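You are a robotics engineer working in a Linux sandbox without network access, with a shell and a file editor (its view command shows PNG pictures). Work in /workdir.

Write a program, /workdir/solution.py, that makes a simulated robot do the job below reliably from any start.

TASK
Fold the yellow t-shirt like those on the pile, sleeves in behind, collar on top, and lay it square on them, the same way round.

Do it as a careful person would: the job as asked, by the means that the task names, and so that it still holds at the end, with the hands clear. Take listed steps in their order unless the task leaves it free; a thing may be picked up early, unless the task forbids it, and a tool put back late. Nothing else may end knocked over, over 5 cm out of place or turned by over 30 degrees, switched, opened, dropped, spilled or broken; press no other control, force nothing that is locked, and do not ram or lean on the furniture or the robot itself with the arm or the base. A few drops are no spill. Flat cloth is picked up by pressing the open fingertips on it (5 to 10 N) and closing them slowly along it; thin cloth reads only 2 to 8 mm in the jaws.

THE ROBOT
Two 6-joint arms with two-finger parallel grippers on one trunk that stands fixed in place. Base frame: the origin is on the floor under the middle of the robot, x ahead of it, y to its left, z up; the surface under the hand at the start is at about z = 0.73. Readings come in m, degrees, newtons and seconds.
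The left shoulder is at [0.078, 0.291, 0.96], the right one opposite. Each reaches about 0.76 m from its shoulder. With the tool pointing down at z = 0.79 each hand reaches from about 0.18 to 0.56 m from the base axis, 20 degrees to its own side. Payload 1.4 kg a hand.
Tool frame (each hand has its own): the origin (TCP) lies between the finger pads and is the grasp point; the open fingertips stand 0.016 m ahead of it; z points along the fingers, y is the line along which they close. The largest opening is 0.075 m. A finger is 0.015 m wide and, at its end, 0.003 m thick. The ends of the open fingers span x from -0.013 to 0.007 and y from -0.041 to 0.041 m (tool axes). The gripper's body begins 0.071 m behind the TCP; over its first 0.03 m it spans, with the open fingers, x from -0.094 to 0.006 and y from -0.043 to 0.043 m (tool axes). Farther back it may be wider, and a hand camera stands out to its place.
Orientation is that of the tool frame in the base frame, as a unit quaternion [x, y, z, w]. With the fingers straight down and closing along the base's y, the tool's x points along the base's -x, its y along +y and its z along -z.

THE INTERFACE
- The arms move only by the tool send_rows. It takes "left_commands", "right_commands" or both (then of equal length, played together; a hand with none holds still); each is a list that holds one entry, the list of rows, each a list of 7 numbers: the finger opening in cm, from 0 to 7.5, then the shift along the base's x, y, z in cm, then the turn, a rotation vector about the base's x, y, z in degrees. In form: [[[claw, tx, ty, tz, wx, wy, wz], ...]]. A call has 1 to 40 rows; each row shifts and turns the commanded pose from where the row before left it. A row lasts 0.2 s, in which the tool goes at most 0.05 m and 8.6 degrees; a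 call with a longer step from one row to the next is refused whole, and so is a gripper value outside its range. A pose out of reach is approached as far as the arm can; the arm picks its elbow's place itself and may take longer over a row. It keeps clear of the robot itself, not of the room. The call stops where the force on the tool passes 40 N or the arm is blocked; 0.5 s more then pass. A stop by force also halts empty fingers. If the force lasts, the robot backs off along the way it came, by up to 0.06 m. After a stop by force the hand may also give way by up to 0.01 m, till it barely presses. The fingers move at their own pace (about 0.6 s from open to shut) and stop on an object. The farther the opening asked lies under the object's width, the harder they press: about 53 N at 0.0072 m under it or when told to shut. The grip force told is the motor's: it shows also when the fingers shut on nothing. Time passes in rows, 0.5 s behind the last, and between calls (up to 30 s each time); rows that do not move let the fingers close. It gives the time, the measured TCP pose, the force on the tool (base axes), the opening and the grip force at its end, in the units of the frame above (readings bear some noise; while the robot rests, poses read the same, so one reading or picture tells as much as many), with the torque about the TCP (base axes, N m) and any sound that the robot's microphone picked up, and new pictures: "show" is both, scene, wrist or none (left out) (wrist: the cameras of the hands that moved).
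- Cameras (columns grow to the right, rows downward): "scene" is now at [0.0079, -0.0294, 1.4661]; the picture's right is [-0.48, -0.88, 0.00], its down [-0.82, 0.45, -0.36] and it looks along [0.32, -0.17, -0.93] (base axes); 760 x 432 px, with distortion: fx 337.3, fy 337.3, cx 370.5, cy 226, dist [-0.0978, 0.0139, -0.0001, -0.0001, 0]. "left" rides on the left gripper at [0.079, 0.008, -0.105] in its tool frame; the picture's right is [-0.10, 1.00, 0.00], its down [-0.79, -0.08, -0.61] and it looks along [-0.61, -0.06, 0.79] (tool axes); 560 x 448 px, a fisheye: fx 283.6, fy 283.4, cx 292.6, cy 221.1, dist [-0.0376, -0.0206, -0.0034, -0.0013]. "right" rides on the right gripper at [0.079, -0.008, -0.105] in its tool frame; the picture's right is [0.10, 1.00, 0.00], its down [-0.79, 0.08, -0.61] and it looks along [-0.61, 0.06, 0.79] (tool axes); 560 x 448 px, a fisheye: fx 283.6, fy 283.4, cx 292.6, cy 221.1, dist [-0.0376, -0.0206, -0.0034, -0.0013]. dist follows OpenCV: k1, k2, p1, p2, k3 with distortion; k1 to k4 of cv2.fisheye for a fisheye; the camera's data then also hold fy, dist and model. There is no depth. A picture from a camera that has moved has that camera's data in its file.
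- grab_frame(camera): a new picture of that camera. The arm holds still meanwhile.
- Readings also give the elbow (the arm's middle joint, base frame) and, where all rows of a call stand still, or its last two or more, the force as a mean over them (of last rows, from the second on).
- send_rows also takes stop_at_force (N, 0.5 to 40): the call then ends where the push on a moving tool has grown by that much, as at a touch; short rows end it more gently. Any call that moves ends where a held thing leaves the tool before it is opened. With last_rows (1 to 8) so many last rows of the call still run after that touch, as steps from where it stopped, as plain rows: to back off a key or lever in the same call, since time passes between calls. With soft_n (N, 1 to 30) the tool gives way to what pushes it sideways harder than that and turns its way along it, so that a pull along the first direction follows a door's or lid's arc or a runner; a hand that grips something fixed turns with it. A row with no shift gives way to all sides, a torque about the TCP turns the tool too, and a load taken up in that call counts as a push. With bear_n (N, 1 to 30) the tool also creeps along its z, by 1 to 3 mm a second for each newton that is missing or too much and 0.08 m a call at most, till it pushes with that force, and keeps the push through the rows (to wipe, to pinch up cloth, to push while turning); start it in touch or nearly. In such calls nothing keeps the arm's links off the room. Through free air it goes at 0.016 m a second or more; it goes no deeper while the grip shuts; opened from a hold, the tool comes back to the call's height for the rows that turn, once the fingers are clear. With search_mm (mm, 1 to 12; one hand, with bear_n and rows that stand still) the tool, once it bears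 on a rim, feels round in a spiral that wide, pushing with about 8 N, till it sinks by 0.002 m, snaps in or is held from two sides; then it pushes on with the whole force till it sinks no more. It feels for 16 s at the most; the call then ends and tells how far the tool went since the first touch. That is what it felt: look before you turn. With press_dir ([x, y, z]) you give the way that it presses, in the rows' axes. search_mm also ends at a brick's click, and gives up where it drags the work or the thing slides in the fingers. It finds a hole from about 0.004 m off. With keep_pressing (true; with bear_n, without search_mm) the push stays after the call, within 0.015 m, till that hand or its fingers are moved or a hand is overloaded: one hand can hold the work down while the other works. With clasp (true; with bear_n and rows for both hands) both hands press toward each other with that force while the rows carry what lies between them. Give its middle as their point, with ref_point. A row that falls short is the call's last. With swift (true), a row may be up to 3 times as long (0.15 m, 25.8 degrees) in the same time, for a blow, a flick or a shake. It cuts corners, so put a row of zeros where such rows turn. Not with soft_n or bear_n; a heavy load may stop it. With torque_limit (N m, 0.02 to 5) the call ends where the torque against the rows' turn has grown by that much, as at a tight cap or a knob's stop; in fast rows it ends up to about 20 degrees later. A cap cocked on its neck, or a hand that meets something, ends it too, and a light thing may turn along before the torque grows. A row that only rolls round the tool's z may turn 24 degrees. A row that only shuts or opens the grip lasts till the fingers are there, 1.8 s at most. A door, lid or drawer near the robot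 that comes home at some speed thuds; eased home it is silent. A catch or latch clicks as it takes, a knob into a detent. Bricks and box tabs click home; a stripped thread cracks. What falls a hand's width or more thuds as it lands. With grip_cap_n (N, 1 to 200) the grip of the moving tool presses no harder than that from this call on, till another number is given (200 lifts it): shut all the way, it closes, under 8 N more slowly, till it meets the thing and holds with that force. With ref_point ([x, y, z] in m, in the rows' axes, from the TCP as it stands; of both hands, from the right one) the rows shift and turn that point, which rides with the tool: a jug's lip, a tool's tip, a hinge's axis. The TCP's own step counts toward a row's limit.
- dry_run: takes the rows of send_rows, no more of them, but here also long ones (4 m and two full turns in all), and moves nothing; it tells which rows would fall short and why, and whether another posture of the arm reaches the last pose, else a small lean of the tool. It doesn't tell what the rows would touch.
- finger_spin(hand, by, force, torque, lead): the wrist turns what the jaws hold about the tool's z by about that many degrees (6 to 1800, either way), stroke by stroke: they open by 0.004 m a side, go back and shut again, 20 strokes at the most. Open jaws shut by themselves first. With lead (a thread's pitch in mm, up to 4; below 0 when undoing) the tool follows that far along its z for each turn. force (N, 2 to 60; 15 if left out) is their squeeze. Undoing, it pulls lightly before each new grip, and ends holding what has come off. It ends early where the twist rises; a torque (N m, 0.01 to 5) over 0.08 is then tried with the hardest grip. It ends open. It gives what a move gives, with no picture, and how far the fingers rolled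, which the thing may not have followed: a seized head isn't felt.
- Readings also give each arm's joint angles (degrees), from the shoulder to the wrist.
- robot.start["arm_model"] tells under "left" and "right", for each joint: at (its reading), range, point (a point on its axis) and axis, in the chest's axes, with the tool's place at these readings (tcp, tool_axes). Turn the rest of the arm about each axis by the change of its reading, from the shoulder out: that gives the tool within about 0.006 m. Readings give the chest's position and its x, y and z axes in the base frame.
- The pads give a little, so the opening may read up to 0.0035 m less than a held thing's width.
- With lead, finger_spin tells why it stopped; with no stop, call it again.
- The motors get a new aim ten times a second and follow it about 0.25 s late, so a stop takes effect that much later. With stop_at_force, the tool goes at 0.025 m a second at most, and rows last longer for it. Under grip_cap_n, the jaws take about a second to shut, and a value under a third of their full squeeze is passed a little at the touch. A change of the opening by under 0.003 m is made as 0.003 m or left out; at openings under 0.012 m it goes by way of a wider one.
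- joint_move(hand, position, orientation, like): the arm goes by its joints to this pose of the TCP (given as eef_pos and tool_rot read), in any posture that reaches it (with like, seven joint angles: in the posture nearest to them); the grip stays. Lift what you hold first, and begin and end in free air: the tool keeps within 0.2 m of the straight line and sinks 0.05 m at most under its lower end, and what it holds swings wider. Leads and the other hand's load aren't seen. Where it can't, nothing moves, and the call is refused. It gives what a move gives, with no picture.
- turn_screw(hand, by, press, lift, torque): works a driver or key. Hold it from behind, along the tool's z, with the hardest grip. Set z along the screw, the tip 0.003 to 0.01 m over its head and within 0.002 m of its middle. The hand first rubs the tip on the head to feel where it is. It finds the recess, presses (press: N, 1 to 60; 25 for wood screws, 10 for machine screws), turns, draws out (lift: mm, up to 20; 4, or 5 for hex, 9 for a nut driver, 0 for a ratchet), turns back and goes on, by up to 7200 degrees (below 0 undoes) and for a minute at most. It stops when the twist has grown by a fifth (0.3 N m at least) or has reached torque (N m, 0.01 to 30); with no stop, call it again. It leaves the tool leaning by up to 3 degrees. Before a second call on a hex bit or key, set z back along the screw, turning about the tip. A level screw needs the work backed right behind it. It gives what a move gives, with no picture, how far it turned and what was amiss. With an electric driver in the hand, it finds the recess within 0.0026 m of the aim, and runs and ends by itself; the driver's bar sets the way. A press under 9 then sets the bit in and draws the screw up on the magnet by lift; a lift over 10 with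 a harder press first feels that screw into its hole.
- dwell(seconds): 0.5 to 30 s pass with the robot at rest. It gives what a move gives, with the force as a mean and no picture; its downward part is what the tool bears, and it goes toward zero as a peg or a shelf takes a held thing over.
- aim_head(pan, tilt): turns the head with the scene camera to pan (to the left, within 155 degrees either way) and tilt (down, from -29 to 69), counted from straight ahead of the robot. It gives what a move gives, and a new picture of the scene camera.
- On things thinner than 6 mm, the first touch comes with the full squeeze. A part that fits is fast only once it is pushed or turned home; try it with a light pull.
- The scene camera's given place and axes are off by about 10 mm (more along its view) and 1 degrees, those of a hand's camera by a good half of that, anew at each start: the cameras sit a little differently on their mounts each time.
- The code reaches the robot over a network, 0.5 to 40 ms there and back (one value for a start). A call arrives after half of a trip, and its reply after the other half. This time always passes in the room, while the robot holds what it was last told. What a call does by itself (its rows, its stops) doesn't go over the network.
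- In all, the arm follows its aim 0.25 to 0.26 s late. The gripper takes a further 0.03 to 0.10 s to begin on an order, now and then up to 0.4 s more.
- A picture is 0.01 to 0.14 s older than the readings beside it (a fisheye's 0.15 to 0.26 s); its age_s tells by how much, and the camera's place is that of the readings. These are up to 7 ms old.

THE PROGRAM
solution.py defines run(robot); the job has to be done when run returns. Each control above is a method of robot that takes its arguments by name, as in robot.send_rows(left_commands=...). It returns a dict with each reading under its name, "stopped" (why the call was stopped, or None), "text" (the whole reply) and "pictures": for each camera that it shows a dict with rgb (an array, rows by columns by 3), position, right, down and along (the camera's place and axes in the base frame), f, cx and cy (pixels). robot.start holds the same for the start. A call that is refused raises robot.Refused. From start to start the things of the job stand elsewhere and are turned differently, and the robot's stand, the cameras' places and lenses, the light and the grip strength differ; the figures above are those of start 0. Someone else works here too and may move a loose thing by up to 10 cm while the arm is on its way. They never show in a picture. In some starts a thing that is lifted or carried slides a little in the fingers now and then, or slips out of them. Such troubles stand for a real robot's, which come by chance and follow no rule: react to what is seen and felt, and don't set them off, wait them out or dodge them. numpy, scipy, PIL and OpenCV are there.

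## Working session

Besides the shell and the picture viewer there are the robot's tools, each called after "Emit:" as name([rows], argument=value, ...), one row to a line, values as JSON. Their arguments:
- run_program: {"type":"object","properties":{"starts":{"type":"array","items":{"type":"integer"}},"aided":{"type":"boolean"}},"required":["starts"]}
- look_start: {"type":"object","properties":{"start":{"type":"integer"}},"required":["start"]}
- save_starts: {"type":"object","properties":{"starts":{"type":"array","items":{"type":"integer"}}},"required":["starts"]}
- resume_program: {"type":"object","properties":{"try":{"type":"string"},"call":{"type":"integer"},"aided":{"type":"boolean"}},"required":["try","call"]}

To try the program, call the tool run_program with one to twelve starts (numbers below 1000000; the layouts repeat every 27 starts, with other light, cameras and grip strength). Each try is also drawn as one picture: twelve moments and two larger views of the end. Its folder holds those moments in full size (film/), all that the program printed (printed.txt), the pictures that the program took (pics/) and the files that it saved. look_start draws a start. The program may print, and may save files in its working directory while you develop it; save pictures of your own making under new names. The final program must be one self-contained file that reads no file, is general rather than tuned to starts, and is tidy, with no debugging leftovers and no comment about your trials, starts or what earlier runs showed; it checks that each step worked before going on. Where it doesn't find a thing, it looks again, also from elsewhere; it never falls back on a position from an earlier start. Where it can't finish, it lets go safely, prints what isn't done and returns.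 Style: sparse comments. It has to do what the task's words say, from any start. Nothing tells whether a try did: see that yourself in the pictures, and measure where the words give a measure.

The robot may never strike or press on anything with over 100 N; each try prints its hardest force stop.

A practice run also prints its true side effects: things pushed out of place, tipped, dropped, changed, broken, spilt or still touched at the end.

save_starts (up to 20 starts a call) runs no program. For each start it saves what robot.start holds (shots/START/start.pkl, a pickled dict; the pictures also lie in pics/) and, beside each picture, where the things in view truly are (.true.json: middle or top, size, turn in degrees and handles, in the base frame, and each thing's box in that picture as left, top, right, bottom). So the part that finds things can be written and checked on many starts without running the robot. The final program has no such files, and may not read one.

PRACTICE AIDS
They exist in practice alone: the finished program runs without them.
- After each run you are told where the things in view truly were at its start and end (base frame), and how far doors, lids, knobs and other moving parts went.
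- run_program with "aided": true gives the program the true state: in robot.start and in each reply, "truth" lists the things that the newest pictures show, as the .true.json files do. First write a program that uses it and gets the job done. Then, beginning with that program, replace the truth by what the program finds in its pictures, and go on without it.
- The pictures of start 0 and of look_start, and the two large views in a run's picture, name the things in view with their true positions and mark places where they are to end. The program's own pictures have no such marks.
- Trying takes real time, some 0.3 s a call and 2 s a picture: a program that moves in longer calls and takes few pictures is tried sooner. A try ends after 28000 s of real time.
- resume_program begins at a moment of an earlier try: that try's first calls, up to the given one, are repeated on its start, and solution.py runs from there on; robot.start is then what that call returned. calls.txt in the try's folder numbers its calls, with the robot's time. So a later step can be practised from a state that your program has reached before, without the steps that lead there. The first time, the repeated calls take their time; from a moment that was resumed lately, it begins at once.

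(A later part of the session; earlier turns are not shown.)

Emit:
run_program(starts=[10,26,19,8,3,14,16,18,7,15,2,20], aided=true)

```text
start 10: the program ran to its end; ended at 76 s after 25 calls; force stops 0; side effects: none; picture: runs/010_start10/film.png
truly, at the start (base frame, m): yellow t-shirt middle [0.411, -0.02, 0.732], its own corners (two of the hem, then the upper outer ends) [[0.209, 0.135, 0.732], [0.202, -0.166, 0.732], [0.506, -0.253, 0.733], [0.517, 0.208, 0.733]], the middle of its top edge [0.591, -0.024, 0.732], 100% lying open; checked towel middle [0.256, -0.441, 0.752], its own corners [[0.225, -0.335, 0.731], [0.184, -0.404, 0.731], [0.321, -0.559, 0.731], [0.336, -0.385, 0.737]], 22% lying open; folded yellow t-shirt middle [0.394, 0.407, 0.76], turned -96.0 degrees; folded yellow t-shirt middle [0.388, 0.412, 0.74], turned -99.0 degrees; teal tray middle [0.522, -0.46, 0.742], turned -90.0 degrees
truly, at the end (base frame, m): yellow t-shirt middle [0.418, 0.403, 0.778], its own corners (two of the hem, then the upper outer ends) [[0.408, 0.331, 0.773], [0.463, 0.287, 0.731], [0.431, 0.243, 0.742], [0.422, 0.454, 0.772]], the middle of its top edge [0.516, 0.442, 0.74], 37% lying open; checked towel middle [0.256, -0.441, 0.752], its own corners [[0.225, -0.335, 0.731], [0.184, -0.404, 0.731], [0.321, -0.559, 0.731], [0.336, -0.385, 0.737]], 22% lying open; teal tray middle [0.522, -0.46, 0.742], turned -90.0 degrees
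truly, parts that move: door lever turns from 0 (shut) to 40 (open) degrees: -0 at the start, -0 to -0 on the way, -0 at the end

start 26: the program ran to its end; ended at 85 s after 25 calls; force stops 0; side effects: none; picture: runs/010_start26/film.png
truly, at the start (base frame, m): yellow t-shirt middle [0.406, -0.012, 0.732], its own corners (two of the hem, then the upper outer ends) [[0.201, 0.139, 0.732], [0.201, -0.162, 0.732], [0.506, -0.243, 0.733], [0.507, 0.218, 0.733]], the middle of its top edge [0.586, -0.013, 0.732], 100% lying open; folded yellow t-shirt middle [0.273, 0.429, 0.76], turned -83.0 degrees; folded yellow t-shirt middle [0.266, 0.435, 0.74], turned -86.0 degrees; checked towel middle [0.256, -0.441, 0.752], its own corners [[0.225, -0.335, 0.731], [0.184, -0.404, 0.731], [0.321, -0.559, 0.731], [0.336, -0.385, 0.737]], 22% lying open
truly, at the end (base frame, m): yellow t-shirt middle [0.272, 0.438, 0.779], its own corners (two of the hem, then the upper outer ends) [[0.326, 0.531, 0.773], [0.347, 0.342, 0.741], [0.36, 0.371, 0.775], [0.317, 0.476, 0.776]], the middle of its top edge [0.375, 0.463, 0.769], 38% lying open; checked towel middle [0.256, -0.441, 0.752], its own corners [[0.225, -0.335, 0.731], [0.184, -0.404, 0.731], [0.321, -0.559, 0.731], [0.336, -0.385, 0.737]], 22% lying open; teal tray middle [0.522, -0.46, 0.742], turned -90.0 degrees; folded yellow t-shirt middle [0.273, 0.429, 0.76], turned -83.0 degrees; four-pot paint set middle [0.282, -0.7, 0.75], turned -90.0 degrees; folded yellow t-shirt middle [0.266, 0.435, 0.74], turned -86.0 degrees
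truly, parts that move: door lever turns from 0 (shut) to 40 (open) degrees: -0 at the start, -0 to -0 on the way, -0 at the end

start 19: the program ran to its end; ended at 88 s after 25 calls; force stops 0; side effects: none; picture: runs/010_start19/film.png
truly, at the start (base frame, m): yellow t-shirt middle [0.409, 0.01, 0.732], its own corners (two of the hem, then the upper outer ends) [[0.198, 0.152, 0.732], [0.21, -0.149, 0.732], [0.519, -0.216, 0.733], [0.501, 0.244, 0.733]], the middle of its top edge [0.589, 0.017, 0.732], 100% lying open; checked towel middle [0.256, -0.441, 0.752], its own corners [[0.225, -0.335, 0.731], [0.184, -0.404, 0.731], [0.321, -0.559, 0.731], [0.336, -0.385, 0.737]], 22% lying open; folded yellow t-shirt middle [0.468, 0.353, 0.76], turned -84.0 degrees; folded yellow t-shirt middle [0.462, 0.359, 0.74], turned -86.0 degrees
truly, at the end (base frame, m): yellow t-shirt middle [0.455, 0.358, 0.768], its own corners (two of the hem, then the upper outer ends) [[0.489, 0.456, 0.754], [0.532, 0.303, 0.772], [0.453, 0.14, 0.732], [0.523, 0.48, 0.731]], the middle of its top edge [0.571, 0.317, 0.772], 49% lying open; checked towel middle [0.256, -0.441, 0.752], its own corners [[0.225, -0.335, 0.731], [0.184, -0.404, 0.731], [0.321, -0.559, 0.731], [0.336, -0.385, 0.737]], 22% lying open; teal tray middle [0.522, -0.46, 0.742], turned -90.0 degrees; folded yellow t-shirt middle [0.462, 0.359, 0.74], turned -86.0 degrees
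truly, parts that move: door lever turns from 0 (shut) to 40 (open) degrees: -0 at the start, -0 to -0 on the way, -0 at the end

start 8: the program ran to its end; ended at 77 s after 25 calls; force stops 0; side effects: none; picture: runs/010_start8/film.png
truly, at the start (base frame, m): yellow t-shirt middle [0.425, 0.026, 0.732], its own corners (two of the hem, then the upper outer ends) [[0.216, 0.171, 0.732], [0.224, -0.13, 0.732], [0.532, -0.201, 0.733], [0.519, 0.259, 0.733]], the middle of its top edge [0.605, 0.031, 0.732], 100% lying open; folded yellow t-shirt middle [0.388, 0.383, 0.76], turned -67.0 degrees; folded yellow t-shirt middle [0.38, 0.389, 0.74], turned -70.0 degrees; checked towel middle [0.256, -0.441, 0.752], its own corners [[0.225, -0.335, 0.731], [0.184, -0.404, 0.731], [0.321, -0.559, 0.731], [0.336, -0.385, 0.737]], 22% lying open; teal tray middle [0.522, -0.46, 0.742], turned -90.0 degrees
truly, at the end (base frame, m): yellow t-shirt middle [0.438, 0.436, 0.769], its own corners (two of the hem, then the upper outer ends) [[0.433, 0.491, 0.76], [0.532, 0.438, 0.732], [0.604, 0.35, 0.732], [0.38, 0.466, 0.775]], the middle of its top edge [0.486, 0.443, 0.748], 33% lying open; checked towel middle [0.256, -0.441, 0.752], its own corners [[0.225, -0.335, 0.731], [0.184, -0.404, 0.731], [0.321, -0.559, 0.731], [0.336, -0.385, 0.737]], 22% lying open; teal tray middle [0.522, -0.46, 0.742], turned -90.0 degrees; folded yellow t-shirt middle [0.388, 0.383, 0.76], turned -67.0 degrees; folded yellow t-shirt middle [0.38, 0.389, 0.74], turned -70.0 degrees
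truly, parts that move: door lever turns from 0 (shut) to 40 (open) degrees: -0 at the start, -0 to -0 on the way, -0 at the end

start 3: the program ran to its end; ended at 60 s after 26 calls; force stops 0; side effects: none; picture: runs/010_start3/film.png
truly, at the start (base frame, m): yellow t-shirt middle [0.403, -0.061, 0.732], its own corners (two of the hem, then the upper outer ends) [[0.194, 0.084, 0.732], [0.202, -0.217, 0.732], [0.51, -0.288, 0.733], [0.497, 0.172, 0.733]], the middle of its top edge [0.583, -0.056, 0.732], 100% lying open; folded yellow t-shirt middle [0.376, 0.347, 0.76], turned -85.0 degrees; checked towel middle [0.256, -0.441, 0.752], its own corners [[0.225, -0.335, 0.731], [0.184, -0.404, 0.731], [0.321, -0.559, 0.731], [0.336, -0.385, 0.737]], 22% lying open; folded yellow t-shirt middle [0.37, 0.352, 0.74], turned -88.0 degrees; teal tray middle [0.522, -0.46, 0.742], turned -90.0 degrees
truly, at the end (base frame, m): yellow t-shirt middle [0.398, 0.055, 0.737], its own corners (two of the hem, then the upper outer ends) [[0.188, 0.119, 0.732], [0.204, 0.001, 0.732], [0.511, -0.011, 0.731], [0.482, 0.084, 0.731]], the middle of its top edge [0.572, 0.067, 0.739], 57% lying open; folded yellow t-shirt middle [0.376, 0.347, 0.76], turned -85.0 degrees; folded yellow t-shirt middle [0.37, 0.352, 0.74], turned -88.0 degrees; checked towel middle [0.256, -0.441, 0.752], its own corners [[0.225, -0.335, 0.731], [0.184, -0.404, 0.731], [0.321, -0.559, 0.731], [0.336, -0.385, 0.737]], 22% lying open

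start 14: the program ran to its end; ended at 85 s after 25 calls; force stops 0; side effects: none; picture: runs/010_start14/film.png
truly, at the start (base frame, m): yellow t-shirt middle [0.385, -0.056, 0.732], its own corners (two of the hem, then the upper outer ends) [[0.176, 0.089, 0.732], [0.184, -0.212, 0.732], [0.492, -0.284, 0.733], [0.48, 0.177, 0.733]], the middle of its top edge [0.565, -0.051, 0.732], 100% lying open; checked towel middle [0.306, -0.441, 0.752], its own corners [[0.275, -0.335, 0.731], [0.234, -0.404, 0.731], [0.371, -0.559, 0.731], [0.386, -0.385, 0.737]], 22% lying open; folded yellow t-shirt middle [0.381, 0.391, 0.76], turned -115.0 degrees; folded yellow t-shirt middle [0.373, 0.398, 0.74], turned -118.0 degrees; teal tray middle [0.572, -0.46, 0.742], turned -90.0 degrees
truly, at the end (base frame, m): yellow t-shirt middle [0.361, 0.363, 0.772], its own corners (two of the hem, then the upper outer ends) [[0.435, 0.311, 0.768], [0.372, 0.258, 0.738], [0.41, 0.286, 0.754], [0.435, 0.367, 0.772]], the middle of its top edge [0.453, 0.323, 0.786], 33% lying open; checked towel middle [0.306, -0.441, 0.752], its own corners [[0.275, -0.335, 0.731], [0.234, -0.404, 0.731], [0.371, -0.559, 0.731], [0.386, -0.385, 0.737]], 22% lying open; teal tray middle [0.572, -0.46, 0.742], turned -90.0 degrees; folded yellow t-shirt middle [0.38, 0.412, 0.76], turned -113.0 degrees; folded yellow t-shirt middle [0.373, 0.4, 0.74], turned -118.0 degrees
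truly, parts that move: door lever turns from 0 (shut) to 40 (open) degrees: -0 at the start, -0 to -0 on the way, -0 at the end

start 16: the program ran to its end; ended at 70 s after 25 calls; force stops 0; side effects: none; picture: runs/010_start16/film.png
truly, at the start (base frame, m): yellow t-shirt middle [0.466, -0.034, 0.732], its own corners (two of the hem, then the upper outer ends) [[0.271, 0.129, 0.732], [0.251, -0.171, 0.732], [0.551, -0.271, 0.733], [0.582, 0.188, 0.733]], the middle of its top edge [0.646, -0.047, 0.732], 100% lying open; folded yellow t-shirt middle [0.321, 0.321, 0.76], turned -82.0 degrees; folded yellow t-shirt middle [0.314, 0.328, 0.74], turned -85.0 degrees; checked towel middle [0.306, -0.491, 0.752], its own corners [[0.275, -0.385, 0.731], [0.234, -0.454, 0.731], [0.371, -0.609, 0.731], [0.386, -0.435, 0.737]], 22% lying open
truly, at the end (base frame, m): yellow t-shirt middle [0.319, 0.342, 0.768], its own corners (two of the hem, then the upper outer ends) [[0.368, 0.469, 0.732], [0.396, 0.232, 0.75], [0.397, 0.167, 0.731], [0.355, 0.382, 0.776]], the middle of its top edge [0.418, 0.386, 0.755], 45% lying open; checked towel middle [0.306, -0.491, 0.752], its own corners [[0.275, -0.385, 0.731], [0.234, -0.454, 0.731], [0.371, -0.609, 0.731], [0.386, -0.435, 0.737]], 22% lying open; folded yellow t-shirt middle [0.32, 0.322, 0.76], turned -82.0 degrees; folded yellow t-shirt middle [0.314, 0.328, 0.74], turned -85.0 degrees; teal tray middle [0.572, -0.51, 0.742], turned -90.0 degrees
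truly, parts that move: door lever turns from 0 (shut) to 40 (open) degrees: -0 at the start, -0 to -0 on the way, -0 at the end

start 18: the program ran to its end; ended at 84 s after 25 calls; force stops 2, the hardest at 40 N; side effects: none; picture: runs/010_start18/film.png
truly, at the start (base frame, m): yellow t-shirt middle [0.462, -0.008, 0.732], its own corners (two of the hem, then the upper outer ends) [[0.252, 0.137, 0.732], [0.261, -0.164, 0.732], [0.569, -0.235, 0.733], [0.556, 0.225, 0.733]], the middle of its top edge [0.642, -0.003, 0.732], 100% lying open; folded yellow t-shirt middle [0.346, 0.38, 0.76], turned -74.0 degrees; folded yellow t-shirt middle [0.339, 0.387, 0.74], turned -77.0 degrees; checked towel middle [0.307, -0.441, 0.752], its own corners [[0.275, -0.335, 0.731], [0.234, -0.404, 0.731], [0.371, -0.558, 0.731], [0.386, -0.385, 0.737]], 22% lying open
truly, at the end (base frame, m): yellow t-shirt middle [0.375, 0.337, 0.772], its own corners (two of the hem, then the upper outer ends) [[0.355, 0.301, 0.78], [0.235, 0.22, 0.732], [0.452, 0.255, 0.731], [0.404, 0.315, 0.774]], the middle of its top edge [0.449, 0.329, 0.735], 38% lying open; checked towel middle [0.307, -0.441, 0.752], its own corners [[0.275, -0.335, 0.731], [0.234, -0.404, 0.731], [0.371, -0.558, 0.731], [0.386, -0.385, 0.737]], 22% lying open; folded yellow t-shirt middle [0.345, 0.388, 0.76], turned -73.0 degrees; folded yellow t-shirt middle [0.339, 0.387, 0.74], turned -77.0 degrees; teal tray middle [0.572, -0.46, 0.742], turned -90.0 degrees
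truly, parts that move: door lever turns from 0 (shut) to 40 (open) degrees: -0 at the start, -0 to -0 on the way, -0 at the end

start 7: the program ran to its end; ended at 88 s after 25 calls; force stops 0; side effects: none; picture: runs/010_start7/film.png
truly, at the start (base frame, m): yellow t-shirt middle [0.492, -0.072, 0.732], its own corners (two of the hem, then the upper outer ends) [[0.271, 0.054, 0.732], [0.306, -0.245, 0.732], [0.619, -0.289, 0.733], [0.565, 0.169, 0.733]], the middle of its top edge [0.671, -0.051, 0.732], 100% lying open; checked towel middle [0.356, -0.492, 0.752], its own corners [[0.325, -0.385, 0.731], [0.284, -0.454, 0.731], [0.421, -0.609, 0.731], [0.436, -0.435, 0.737]], 22% lying open; folded yellow t-shirt middle [0.512, 0.317, 0.76], turned -104.0 degrees; folded yellow t-shirt middle [0.505, 0.323, 0.74], turned -107.0 degrees
truly, at the end (base frame, m): yellow t-shirt middle [0.503, 0.32, 0.783], its own corners (two of the hem, then the upper outer ends) [[0.506, 0.319, 0.772], [0.491, 0.228, 0.744], [0.523, 0.197, 0.731], [0.59, 0.37, 0.779]], the middle of its top edge [0.625, 0.317, 0.774], 37% lying open; checked towel middle [0.356, -0.492, 0.752], its own corners [[0.325, -0.385, 0.731], [0.284, -0.454, 0.731], [0.421, -0.609, 0.731], [0.436, -0.435, 0.737]], 22% lying open; folded yellow t-shirt middle [0.512, 0.317, 0.76], turned -104.0 degrees; folded yellow t-shirt middle [0.505, 0.323, 0.74], turned -107.0 degrees
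truly, parts that move: door lever turns from 0 (shut) to 40 (open) degrees: -0 at the start, -0 to -0 on the way, -0 at the end

start 15: the program ran to its end; ended at 93 s after 25 calls; force stops 0; side effects: none; picture: runs/010_start15/film.png
truly, at the start (base frame, m): yellow t-shirt middle [0.461, 0.089, 0.732], its own corners (two of the hem, then the upper outer ends) [[0.258, 0.243, 0.732], [0.254, -0.058, 0.732], [0.558, -0.143, 0.733], [0.565, 0.317, 0.733]], the middle of its top edge [0.641, 0.086, 0.732], 100% lying open; checked towel middle [0.356, -0.342, 0.752], its own corners [[0.325, -0.235, 0.731], [0.284, -0.304, 0.731], [0.421, -0.459, 0.731], [0.436, -0.285, 0.737]], 22% lying open; folded yellow t-shirt middle [0.364, 0.475, 0.76], turned -88.0 degrees; folded yellow t-shirt middle [0.358, 0.479, 0.74], turned -91.0 degrees
truly, at the end (base frame, m): yellow t-shirt middle [0.383, 0.469, 0.781], its own corners (two of the hem, then the upper outer ends) [[0.422, 0.554, 0.778], [0.426, 0.416, 0.772], [0.484, 0.346, 0.731], [0.404, 0.469, 0.803]], the middle of its top edge [0.467, 0.47, 0.765], 36% lying open; checked towel middle [0.356, -0.342, 0.752], its own corners [[0.325, -0.235, 0.731], [0.284, -0.304, 0.731], [0.421, -0.459, 0.731], [0.436, -0.285, 0.737]], 22% lying open; four-pot paint set middle [0.382, -0.6, 0.75], turned -90.0 degrees; teal tray middle [0.622, -0.36, 0.742], turned -90.0 degrees
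truly, parts that move: door lever turns from 0 (shut) to 40 (open) degrees: -0 at the start, -0 to -0 on the way, -0 at the end

start 2: the program ran to its end; ended at 87 s after 25 calls; force stops 0; side effects: none; picture: runs/010_start2/film.png
truly, at the start (base frame, m): yellow t-shirt middle [0.426, 0.018, 0.732], its own corners (two of the hem, then the upper outer ends) [[0.195, 0.125, 0.732], [0.255, -0.17, 0.732], [0.57, -0.188, 0.733], [0.479, 0.263, 0.733]], the middle of its top edge [0.602, 0.053, 0.732], 100% lying open; checked towel middle [0.306, -0.391, 0.752], its own corners [[0.275, -0.285, 0.731], [0.234, -0.354, 0.731], [0.371, -0.509, 0.731], [0.386, -0.335, 0.737]], 22% lying open; folded yellow t-shirt middle [0.348, 0.448, 0.76], turned -83.0 degrees; folded yellow t-shirt middle [0.342, 0.455, 0.74], turned -86.0 degrees
truly, at the end (base frame, m): yellow t-shirt middle [0.349, 0.43, 0.786], its own corners (two of the hem, then the upper outer ends) [[0.389, 0.46, 0.785], [0.406, 0.41, 0.772], [0.46, 0.372, 0.735], [0.4, 0.468, 0.778]], the middle of its top edge [0.415, 0.429, 0.776], 29% lying open; checked towel middle [0.306, -0.391, 0.752], its own corners [[0.275, -0.285, 0.731], [0.234, -0.354, 0.731], [0.371, -0.509, 0.731], [0.386, -0.335, 0.737]], 22% lying open; teal tray middle [0.572, -0.41, 0.742], turned -90.0 degrees; four-pot paint set middle [0.332, -0.65, 0.75], turned -90.0 degrees
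truly, parts that move: door lever turns from 0 (shut) to 40 (open) degrees: -0 at the start, -0 to -0 on the way, -0 at the end

start 20: the program ran to its end; ended at 82 s after 27 calls; force stops 1, the hardest at 40 N; side effects: none; picture: runs/010_start20/film.png
truly, at the start (base frame, m): yellow t-shirt middle [0.406, -0.05, 0.732], its own corners (two of the hem, then the upper outer ends) [[0.213, 0.116, 0.732], [0.19, -0.184, 0.732], [0.489, -0.287, 0.733], [0.524, 0.172, 0.733]], the middle of its top edge [0.585, -0.063, 0.732], 100% lying open; folded yellow t-shirt middle [0.316, 0.335, 0.76], turned -79.0 degrees; folded yellow t-shirt middle [0.309, 0.341, 0.74], turned -81.0 degrees; checked towel middle [0.256, -0.491, 0.752], its own corners [[0.225, -0.385, 0.731], [0.184, -0.454, 0.731], [0.321, -0.609, 0.731], [0.336, -0.435, 0.737]], 22% lying open
truly, at the end (base frame, m): yellow t-shirt middle [0.338, 0.322, 0.768], its own corners (two of the hem, then the upper outer ends) [[0.318, 0.25, 0.732], [0.424, 0.15, 0.735], [0.457, 0.283, 0.76], [0.312, 0.429, 0.771]], the middle of its top edge [0.41, 0.43, 0.745], 44% lying open; checked towel middle [0.256, -0.491, 0.752], its own corners [[0.225, -0.385, 0.731], [0.184, -0.454, 0.731], [0.321, -0.609, 0.731], [0.336, -0.435, 0.737]], 22% lying open; folded yellow t-shirt middle [0.315, 0.341, 0.76], turned -79.0 degrees; folded yellow t-shirt middle [0.309, 0.342, 0.74], turned -81.0 degrees; teal tray middle [0.522, -0.51, 0.742], turned -90.0 degrees
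truly, parts that move: door lever turns from 0 (shut) to 40 (open) degrees: -0 at the start, -0 to -0 on the way, -0 at the end
```

```bash
cd /workdir; ls; ls runs | tail -30; cat base.py kin.py
```

```text
base.py
exp.py
exp_fold1.py
fake.py
kin.py
lib.py
look.py
pics
runs
setvar.py
shots
solution.py
start0
v
008_start145
008_start172
008_start199
008_start37
008_start64
008_start91
009_start0
009_start10
009_start13
009_start14
009_start19
009_start20
009_start25
009_start26
009_start3
009_start37
009_start64
009_start8
010_start10
010_start14
010_start15
010_start16
010_start18
010_start19
010_start2
010_start20
010_start26
010_start3
010_start7
010_start8
import time
import numpy as np
from scipy.spatial.transform import Rotation as Rot
A = np.array
TIP = A([0.004, 0, 0.016])
TABLE = 0.73

def log(*a):
    print(*a, file=open('log.txt', 'a'))

def angles_of(R):
    e = (R * Rot.from_quat([0, 1, 0, 0]).inv()).as_euler('ZXY', degrees=True)
    return A([e[0], -e[2], e[1]])

class Bot:
    def __init__(s, robot):
        s.r = robot; s.last = robot.start; s.t0 = time.time()
        s.claw = {h: (7.5 if s.last[h + '_finger_gap'] > 0.07 else 0 if s.last[h + '_finger_force'] > 4 else round(100 * s.last[h + '_finger_gap'], 1)) for h in ('left', 'right')}
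        s.cmd = {h: s.pose(h) for h in s.claw}
    def pose(s, h):
        R = Rot.from_quat(s.last[h + '_tool_rot'])
        return A(s.last[h + '_eef_pos']) + R.apply(TIP), R
    def gap(s, h): return s.last[h + '_finger_gap']
    def build(s, way, step=0.04, most=8.0):
        hands = [h for h in s.claw if any(h in w for w in way)]
        cur = {h: (*s.cmd[h], s.claw[h]) for h in hands}; rows = {h: [] for h in hands}
        for w in way:
            tg = {}
            for h in hands:
                t = list(w.get(h, ())) + [None] * 3
                tg[h] = tuple(c if v is None else v for c, v in zip(cur[h], t))
            n = w.get('n', 1)
            for h in hands:
                n = max(n, int(np.ceil(np.linalg.norm(tg[h][0] - cur[h][0]) / w.get('step', step) - 1e-6)), int(np.ceil(np.degrees((tg[h][1] * cur[h][1].inv()).magnitude()) / most - 1e-6)))
            for h in hands:
                p0, R0, c0 = cur[h]; p1, R1, c1 = tg[h]; rv = (R1 * R0.inv()).as_rotvec()
                prev = p0 - R0.apply(TIP)
                for i in range(1, n + 1):
                    f = i / n; R = Rot.from_rotvec(rv * f) * R0; p = p0 + (p1 - p0) * f - R.apply(TIP)
                    rows[h].append([float(v) for v in (c0 + (c1 - c0) * f, *((p - prev) * 100), *np.degrees(rv / n))]); prev = p
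                cur[h] = tg[h]
        return rows, cur
    def go(s, way, tag='', show=None, **k):
        rows, cur = s.build(way); n = len(next(iter(rows.values())))
        for i in range(0, n, 40):
            kk = dict(k)
            if show and i + 40 >= n: kk['show'] = show
            s.last = s.r.send_rows(**{h + '_commands': [v[i:i + 40]] for h, v in rows.items()}, **kk)
            cut = s.last['stopped'] or 'out of reach' in s.last['text']
            if cut: break
        L = s.last
        msg = '%-10s r%.0f t%.1f' % (tag, time.time() - s.t0, L['time'])
        for h in rows:
            s.cmd[h] = cur[h][:2]; s.claw[h] = cur[h][2]
            p, R = s.pose(h)
            msg += ' | %s %.3f %.3f %.3f (%d %d %d) e%s Fz %.0f g %.1f/%.0f' % (h[0], *p, *angles_of(R), ((p - s.cmd[h][0]) * 1000).round().astype(int), L[h + '_wrist_force'][2], L[h + '_finger_gap'] * 1000, L[h + '_finger_force'])
            if cut: s.cmd[h] = s.pose(h)
        log(msg)
        for line in L['text'].split('\n'):
            if line and line.split(':')[0].split('_')[0] not in ('time', 'left', 'right', 'chest position', 'chest axes', 'head pan, tilt', 'stops so far') and 'joints allow' not in line and 'pictures' not in line: log('    !', line[:200])
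        if show:
            from PIL import Image
            import json
            s.count = getattr(s, 'count', 0) + 1
            for name, c in L['pictures'].items():
                f = 'p%02d_%s_%s' % (s.count, tag.replace(' ', '_'), name)
                Image.fromarray(c['rgb']).save(f + '.png'); json.dump({k: (v.tolist() if hasattr(v, 'tolist') else v) for k, v in c.items() if k != 'rgb'}, open(f + '.json', 'w'))
        return not cut
    def shirt(s):
        for t in s.last.get('truth', []):
            if t['name'] == 'yellow t-shirt': return t
from scipy.optimize import least_squares
SIDE = {'left': 1, 'right': -1}
UP = A([0, 0, 1.0])
SHELL = A([[x, y, z, 0.004] for x in (-0.092, 0.004) for y in (-0.052, 0.052) for z in (-0.073, -0.101)]
          + [[0.079 + a, b, -0.105 + c, 0.004] for a in (-0.015, 0.015) for b in (-0.015, 0.015) for c in (-0.015, 0.015)]
          + [[-0.06, 0, -0.045, 0.006], [-0.03, 0, -0.02, 0.006], [-0.044, 0, -0.125, 0.033]])
BALLS = A([[-0.07, -0.03, -0.086, 0.033], [-0.07, 0.03, -0.086, 0.033], [-0.018, -0.03, -0.086, 0.033], [-0.018, 0.03, -0.086, 0.033],
           [-0.044, 0, -0.125, 0.033], [0.079, 0, -0.105, 0.024], [0.035, 0, -0.115, 0.012], [-0.025, 0, -0.04, 0.033], [0, 0, 0, 0.02]])


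def unit(a):
    return A([np.cos(np.radians(a)), np.sin(np.radians(a)), 0])


def turn(angles):
    """(yaw, tilt, lean): tilt points the fingers ahead along yaw, lean to the left of it."""
    a = np.asarray(angles, float)
    return Rot.from_euler('ZXY', a[..., [0, 2, 1]] * [1, 1, -1] + [0, 0, 180], degrees=True)


def dot(a, b):
    return (a * b).sum(-1, keepdims=True)


def chain(hand, tip, M):
    """Joint places, joint axes and joint overshoots of an arm, for tool axes M (n, 3, 3)."""
    base = A([0.06, 0.3 * SIDE[hand], 0.96])
    wrist = tip - M @ (TIP + [0.044, 0, 0.1675])
    er = (wrist - base) * [1, 1, 0]
    er /= np.sqrt(dot(er, er))
    z = M[..., 2]
    pitch = np.arctan2(dot(z, er), z[:, 2:]) % (2 * np.pi)
    fore = wrist - 0.0739 * (np.sin(pitch) * er + np.cos(pitch) * UP)
    r, h = dot(fore - base, er) - 0.02, fore[:, 2:] - base[2]
    span = np.hypot(r, h)
    bend = np.arccos(np.clip((span ** 2 - 0.264 ** 2 - 0.2521 ** 2) / (2 * 0.264 * 0.2521), -1, 1))
    q2 = np.arctan2(r, h) - np.arctan2(0.2521 * np.sin(bend), 0.264 + 0.2521 * np.cos(bend))
    q4 = np.degrees(pitch - q2 - bend) - 13.74
    out = np.sin(pitch) * UP - np.cos(pitch) * er
    q6 = np.degrees(np.arctan2(dot(M[..., 1], out), -dot(M[..., 0], out)))
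    shoulder = base + 0.02 * er
    elbow = shoulder + 0.264 * (np.sin(q2) * er + np.cos(q2) * UP)
    across = np.cross(UP, er)
    places = np.stack([base + 0 * er, shoulder, elbow, fore, wrist, wrist], 1)
    axes = np.stack([UP + 0 * er, across, across, across, out, z], 1)
    return places, axes, np.hstack([span - 0.497, 0.15 - span, 0.002 * (abs(q4) - 82), 0.002 * (abs(q6) - 112)])


def give(hand, tip, angles):
    """How far the soft joints let the tip go for each newton pushing it up."""
    places, axes, _ = chain(hand, tip, turn([angles]).as_matrix())
    J = np.cross(axes[0], tip - places[0])
    return (J.T / [80, 80, 80, 30, 30, 30]) @ J[:, 2]


def outside(*gaps):
    g = np.stack(gaps)
    return np.sqrt((np.maximum(g, 0) ** 2).sum(0)) + np.minimum(g.max(0), 0)


class Room:
    def __init__(self, wall, left, pile):
        self.wall, self.left, self.pile = wall, left, pile

    def strain(self, tips, angles):
        """Overshoots (m) of reach and clearance for angles (n, hands, 3)."""
        over, balls = [], []
        for i, (hand, tip) in enumerate(tips.items()):
            M = turn(angles[:, i]).as_matrix()
            places, axes, joints = chain(hand, tip, M)
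            elbow, fore, wrist = places[:, 2], places[:, 3], places[:, 4]
            arm = np.stack([wrist, wrist + 0.06 * axes[:, 4], fore, 0.75 * fore + 0.25 * elbow, 0.5 * (fore + elbow)], 1)
            balls.append(np.hstack([tip + (BALLS[:, :3] - TIP) @ M.transpose(0, 2, 1), arm]))
            P = np.hstack([tip + (SHELL[:, :3] - TIP) @ M.transpose(0, 2, 1), arm[:, :3]])
            x, y, z = P.transpose(2, 0, 1)
            centre, heading = self.pile
            gaps = [np.where(np.arange(P.shape[1]) < 16, z - TABLE, 1), self.wall - x, self.left - y,
                    outside(self.wall - 0.052 - x, abs(z - 0.915) - 0.02),
                    outside(x - 0.163, z - 0.855, 0.79 - z),
                    outside(abs((P - centre) @ unit(heading)) - 0.105, abs((P - centre) @ unit(heading + 90)) - 0.095, z - TABLE - 0.042)]
            radius = np.r_[SHELL[:, 3], 0.04, 0.05, 0.04]
            over += [joints, 0.012 - (np.stack(gaps, 1) - radius).min(2)]
        if len(balls) == 2:
            radius = np.r_[BALLS[:, 3], 0.038, 0.04, 0.04, 0.036, 0.036]
            gap = np.linalg.norm(balls[0][:, :, None] - balls[1][:, None], axis=3) - radius[:, None] - radius
            over.append(0.018 - gap.min((1, 2))[:, None])
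        return np.hstack(over)

    def postures(self, tips, wish, stiff=(1.5, 1, 1), guess=None):
        """The angles nearest to the wished ones that are in reach and clear, their overshoot and their cost."""
        x0 = A([wish[h] for h in tips], float).ravel()
        weight = np.tile(stiff, len(tips))

        def cost(X):
            over = self.strain(tips, X.reshape(len(X), -1, 3))
            return np.hstack([(X - x0) * weight, 8000 * np.maximum(over, 0)])

        def slope(x):
            c = cost(np.vstack([x, x + 0.05 * np.eye(len(x))]))
            return (c[1:] - c[0]).T / 0.05

        first = x0 if guess is None else A([guess[h] for h in tips], float).ravel()
        best = None
        for k in ([0, 0, 0], [0, 20, 0], [0, -12, 0], [25, 10, 0], [-25, 10, 0]):
            fit = least_squares(lambda x: cost(x[None])[0], first + np.tile(k, len(tips)), slope, max_nfev=25, xtol=1e-3, ftol=1e-3)
            if best is None or fit.cost < best.cost:
                best = fit
            if best.fun[len(x0):].max() < 12:
                break
        return dict(zip(tips, best.x.reshape(-1, 3))), best.fun[len(x0):].max() / 8000, best.cost
```

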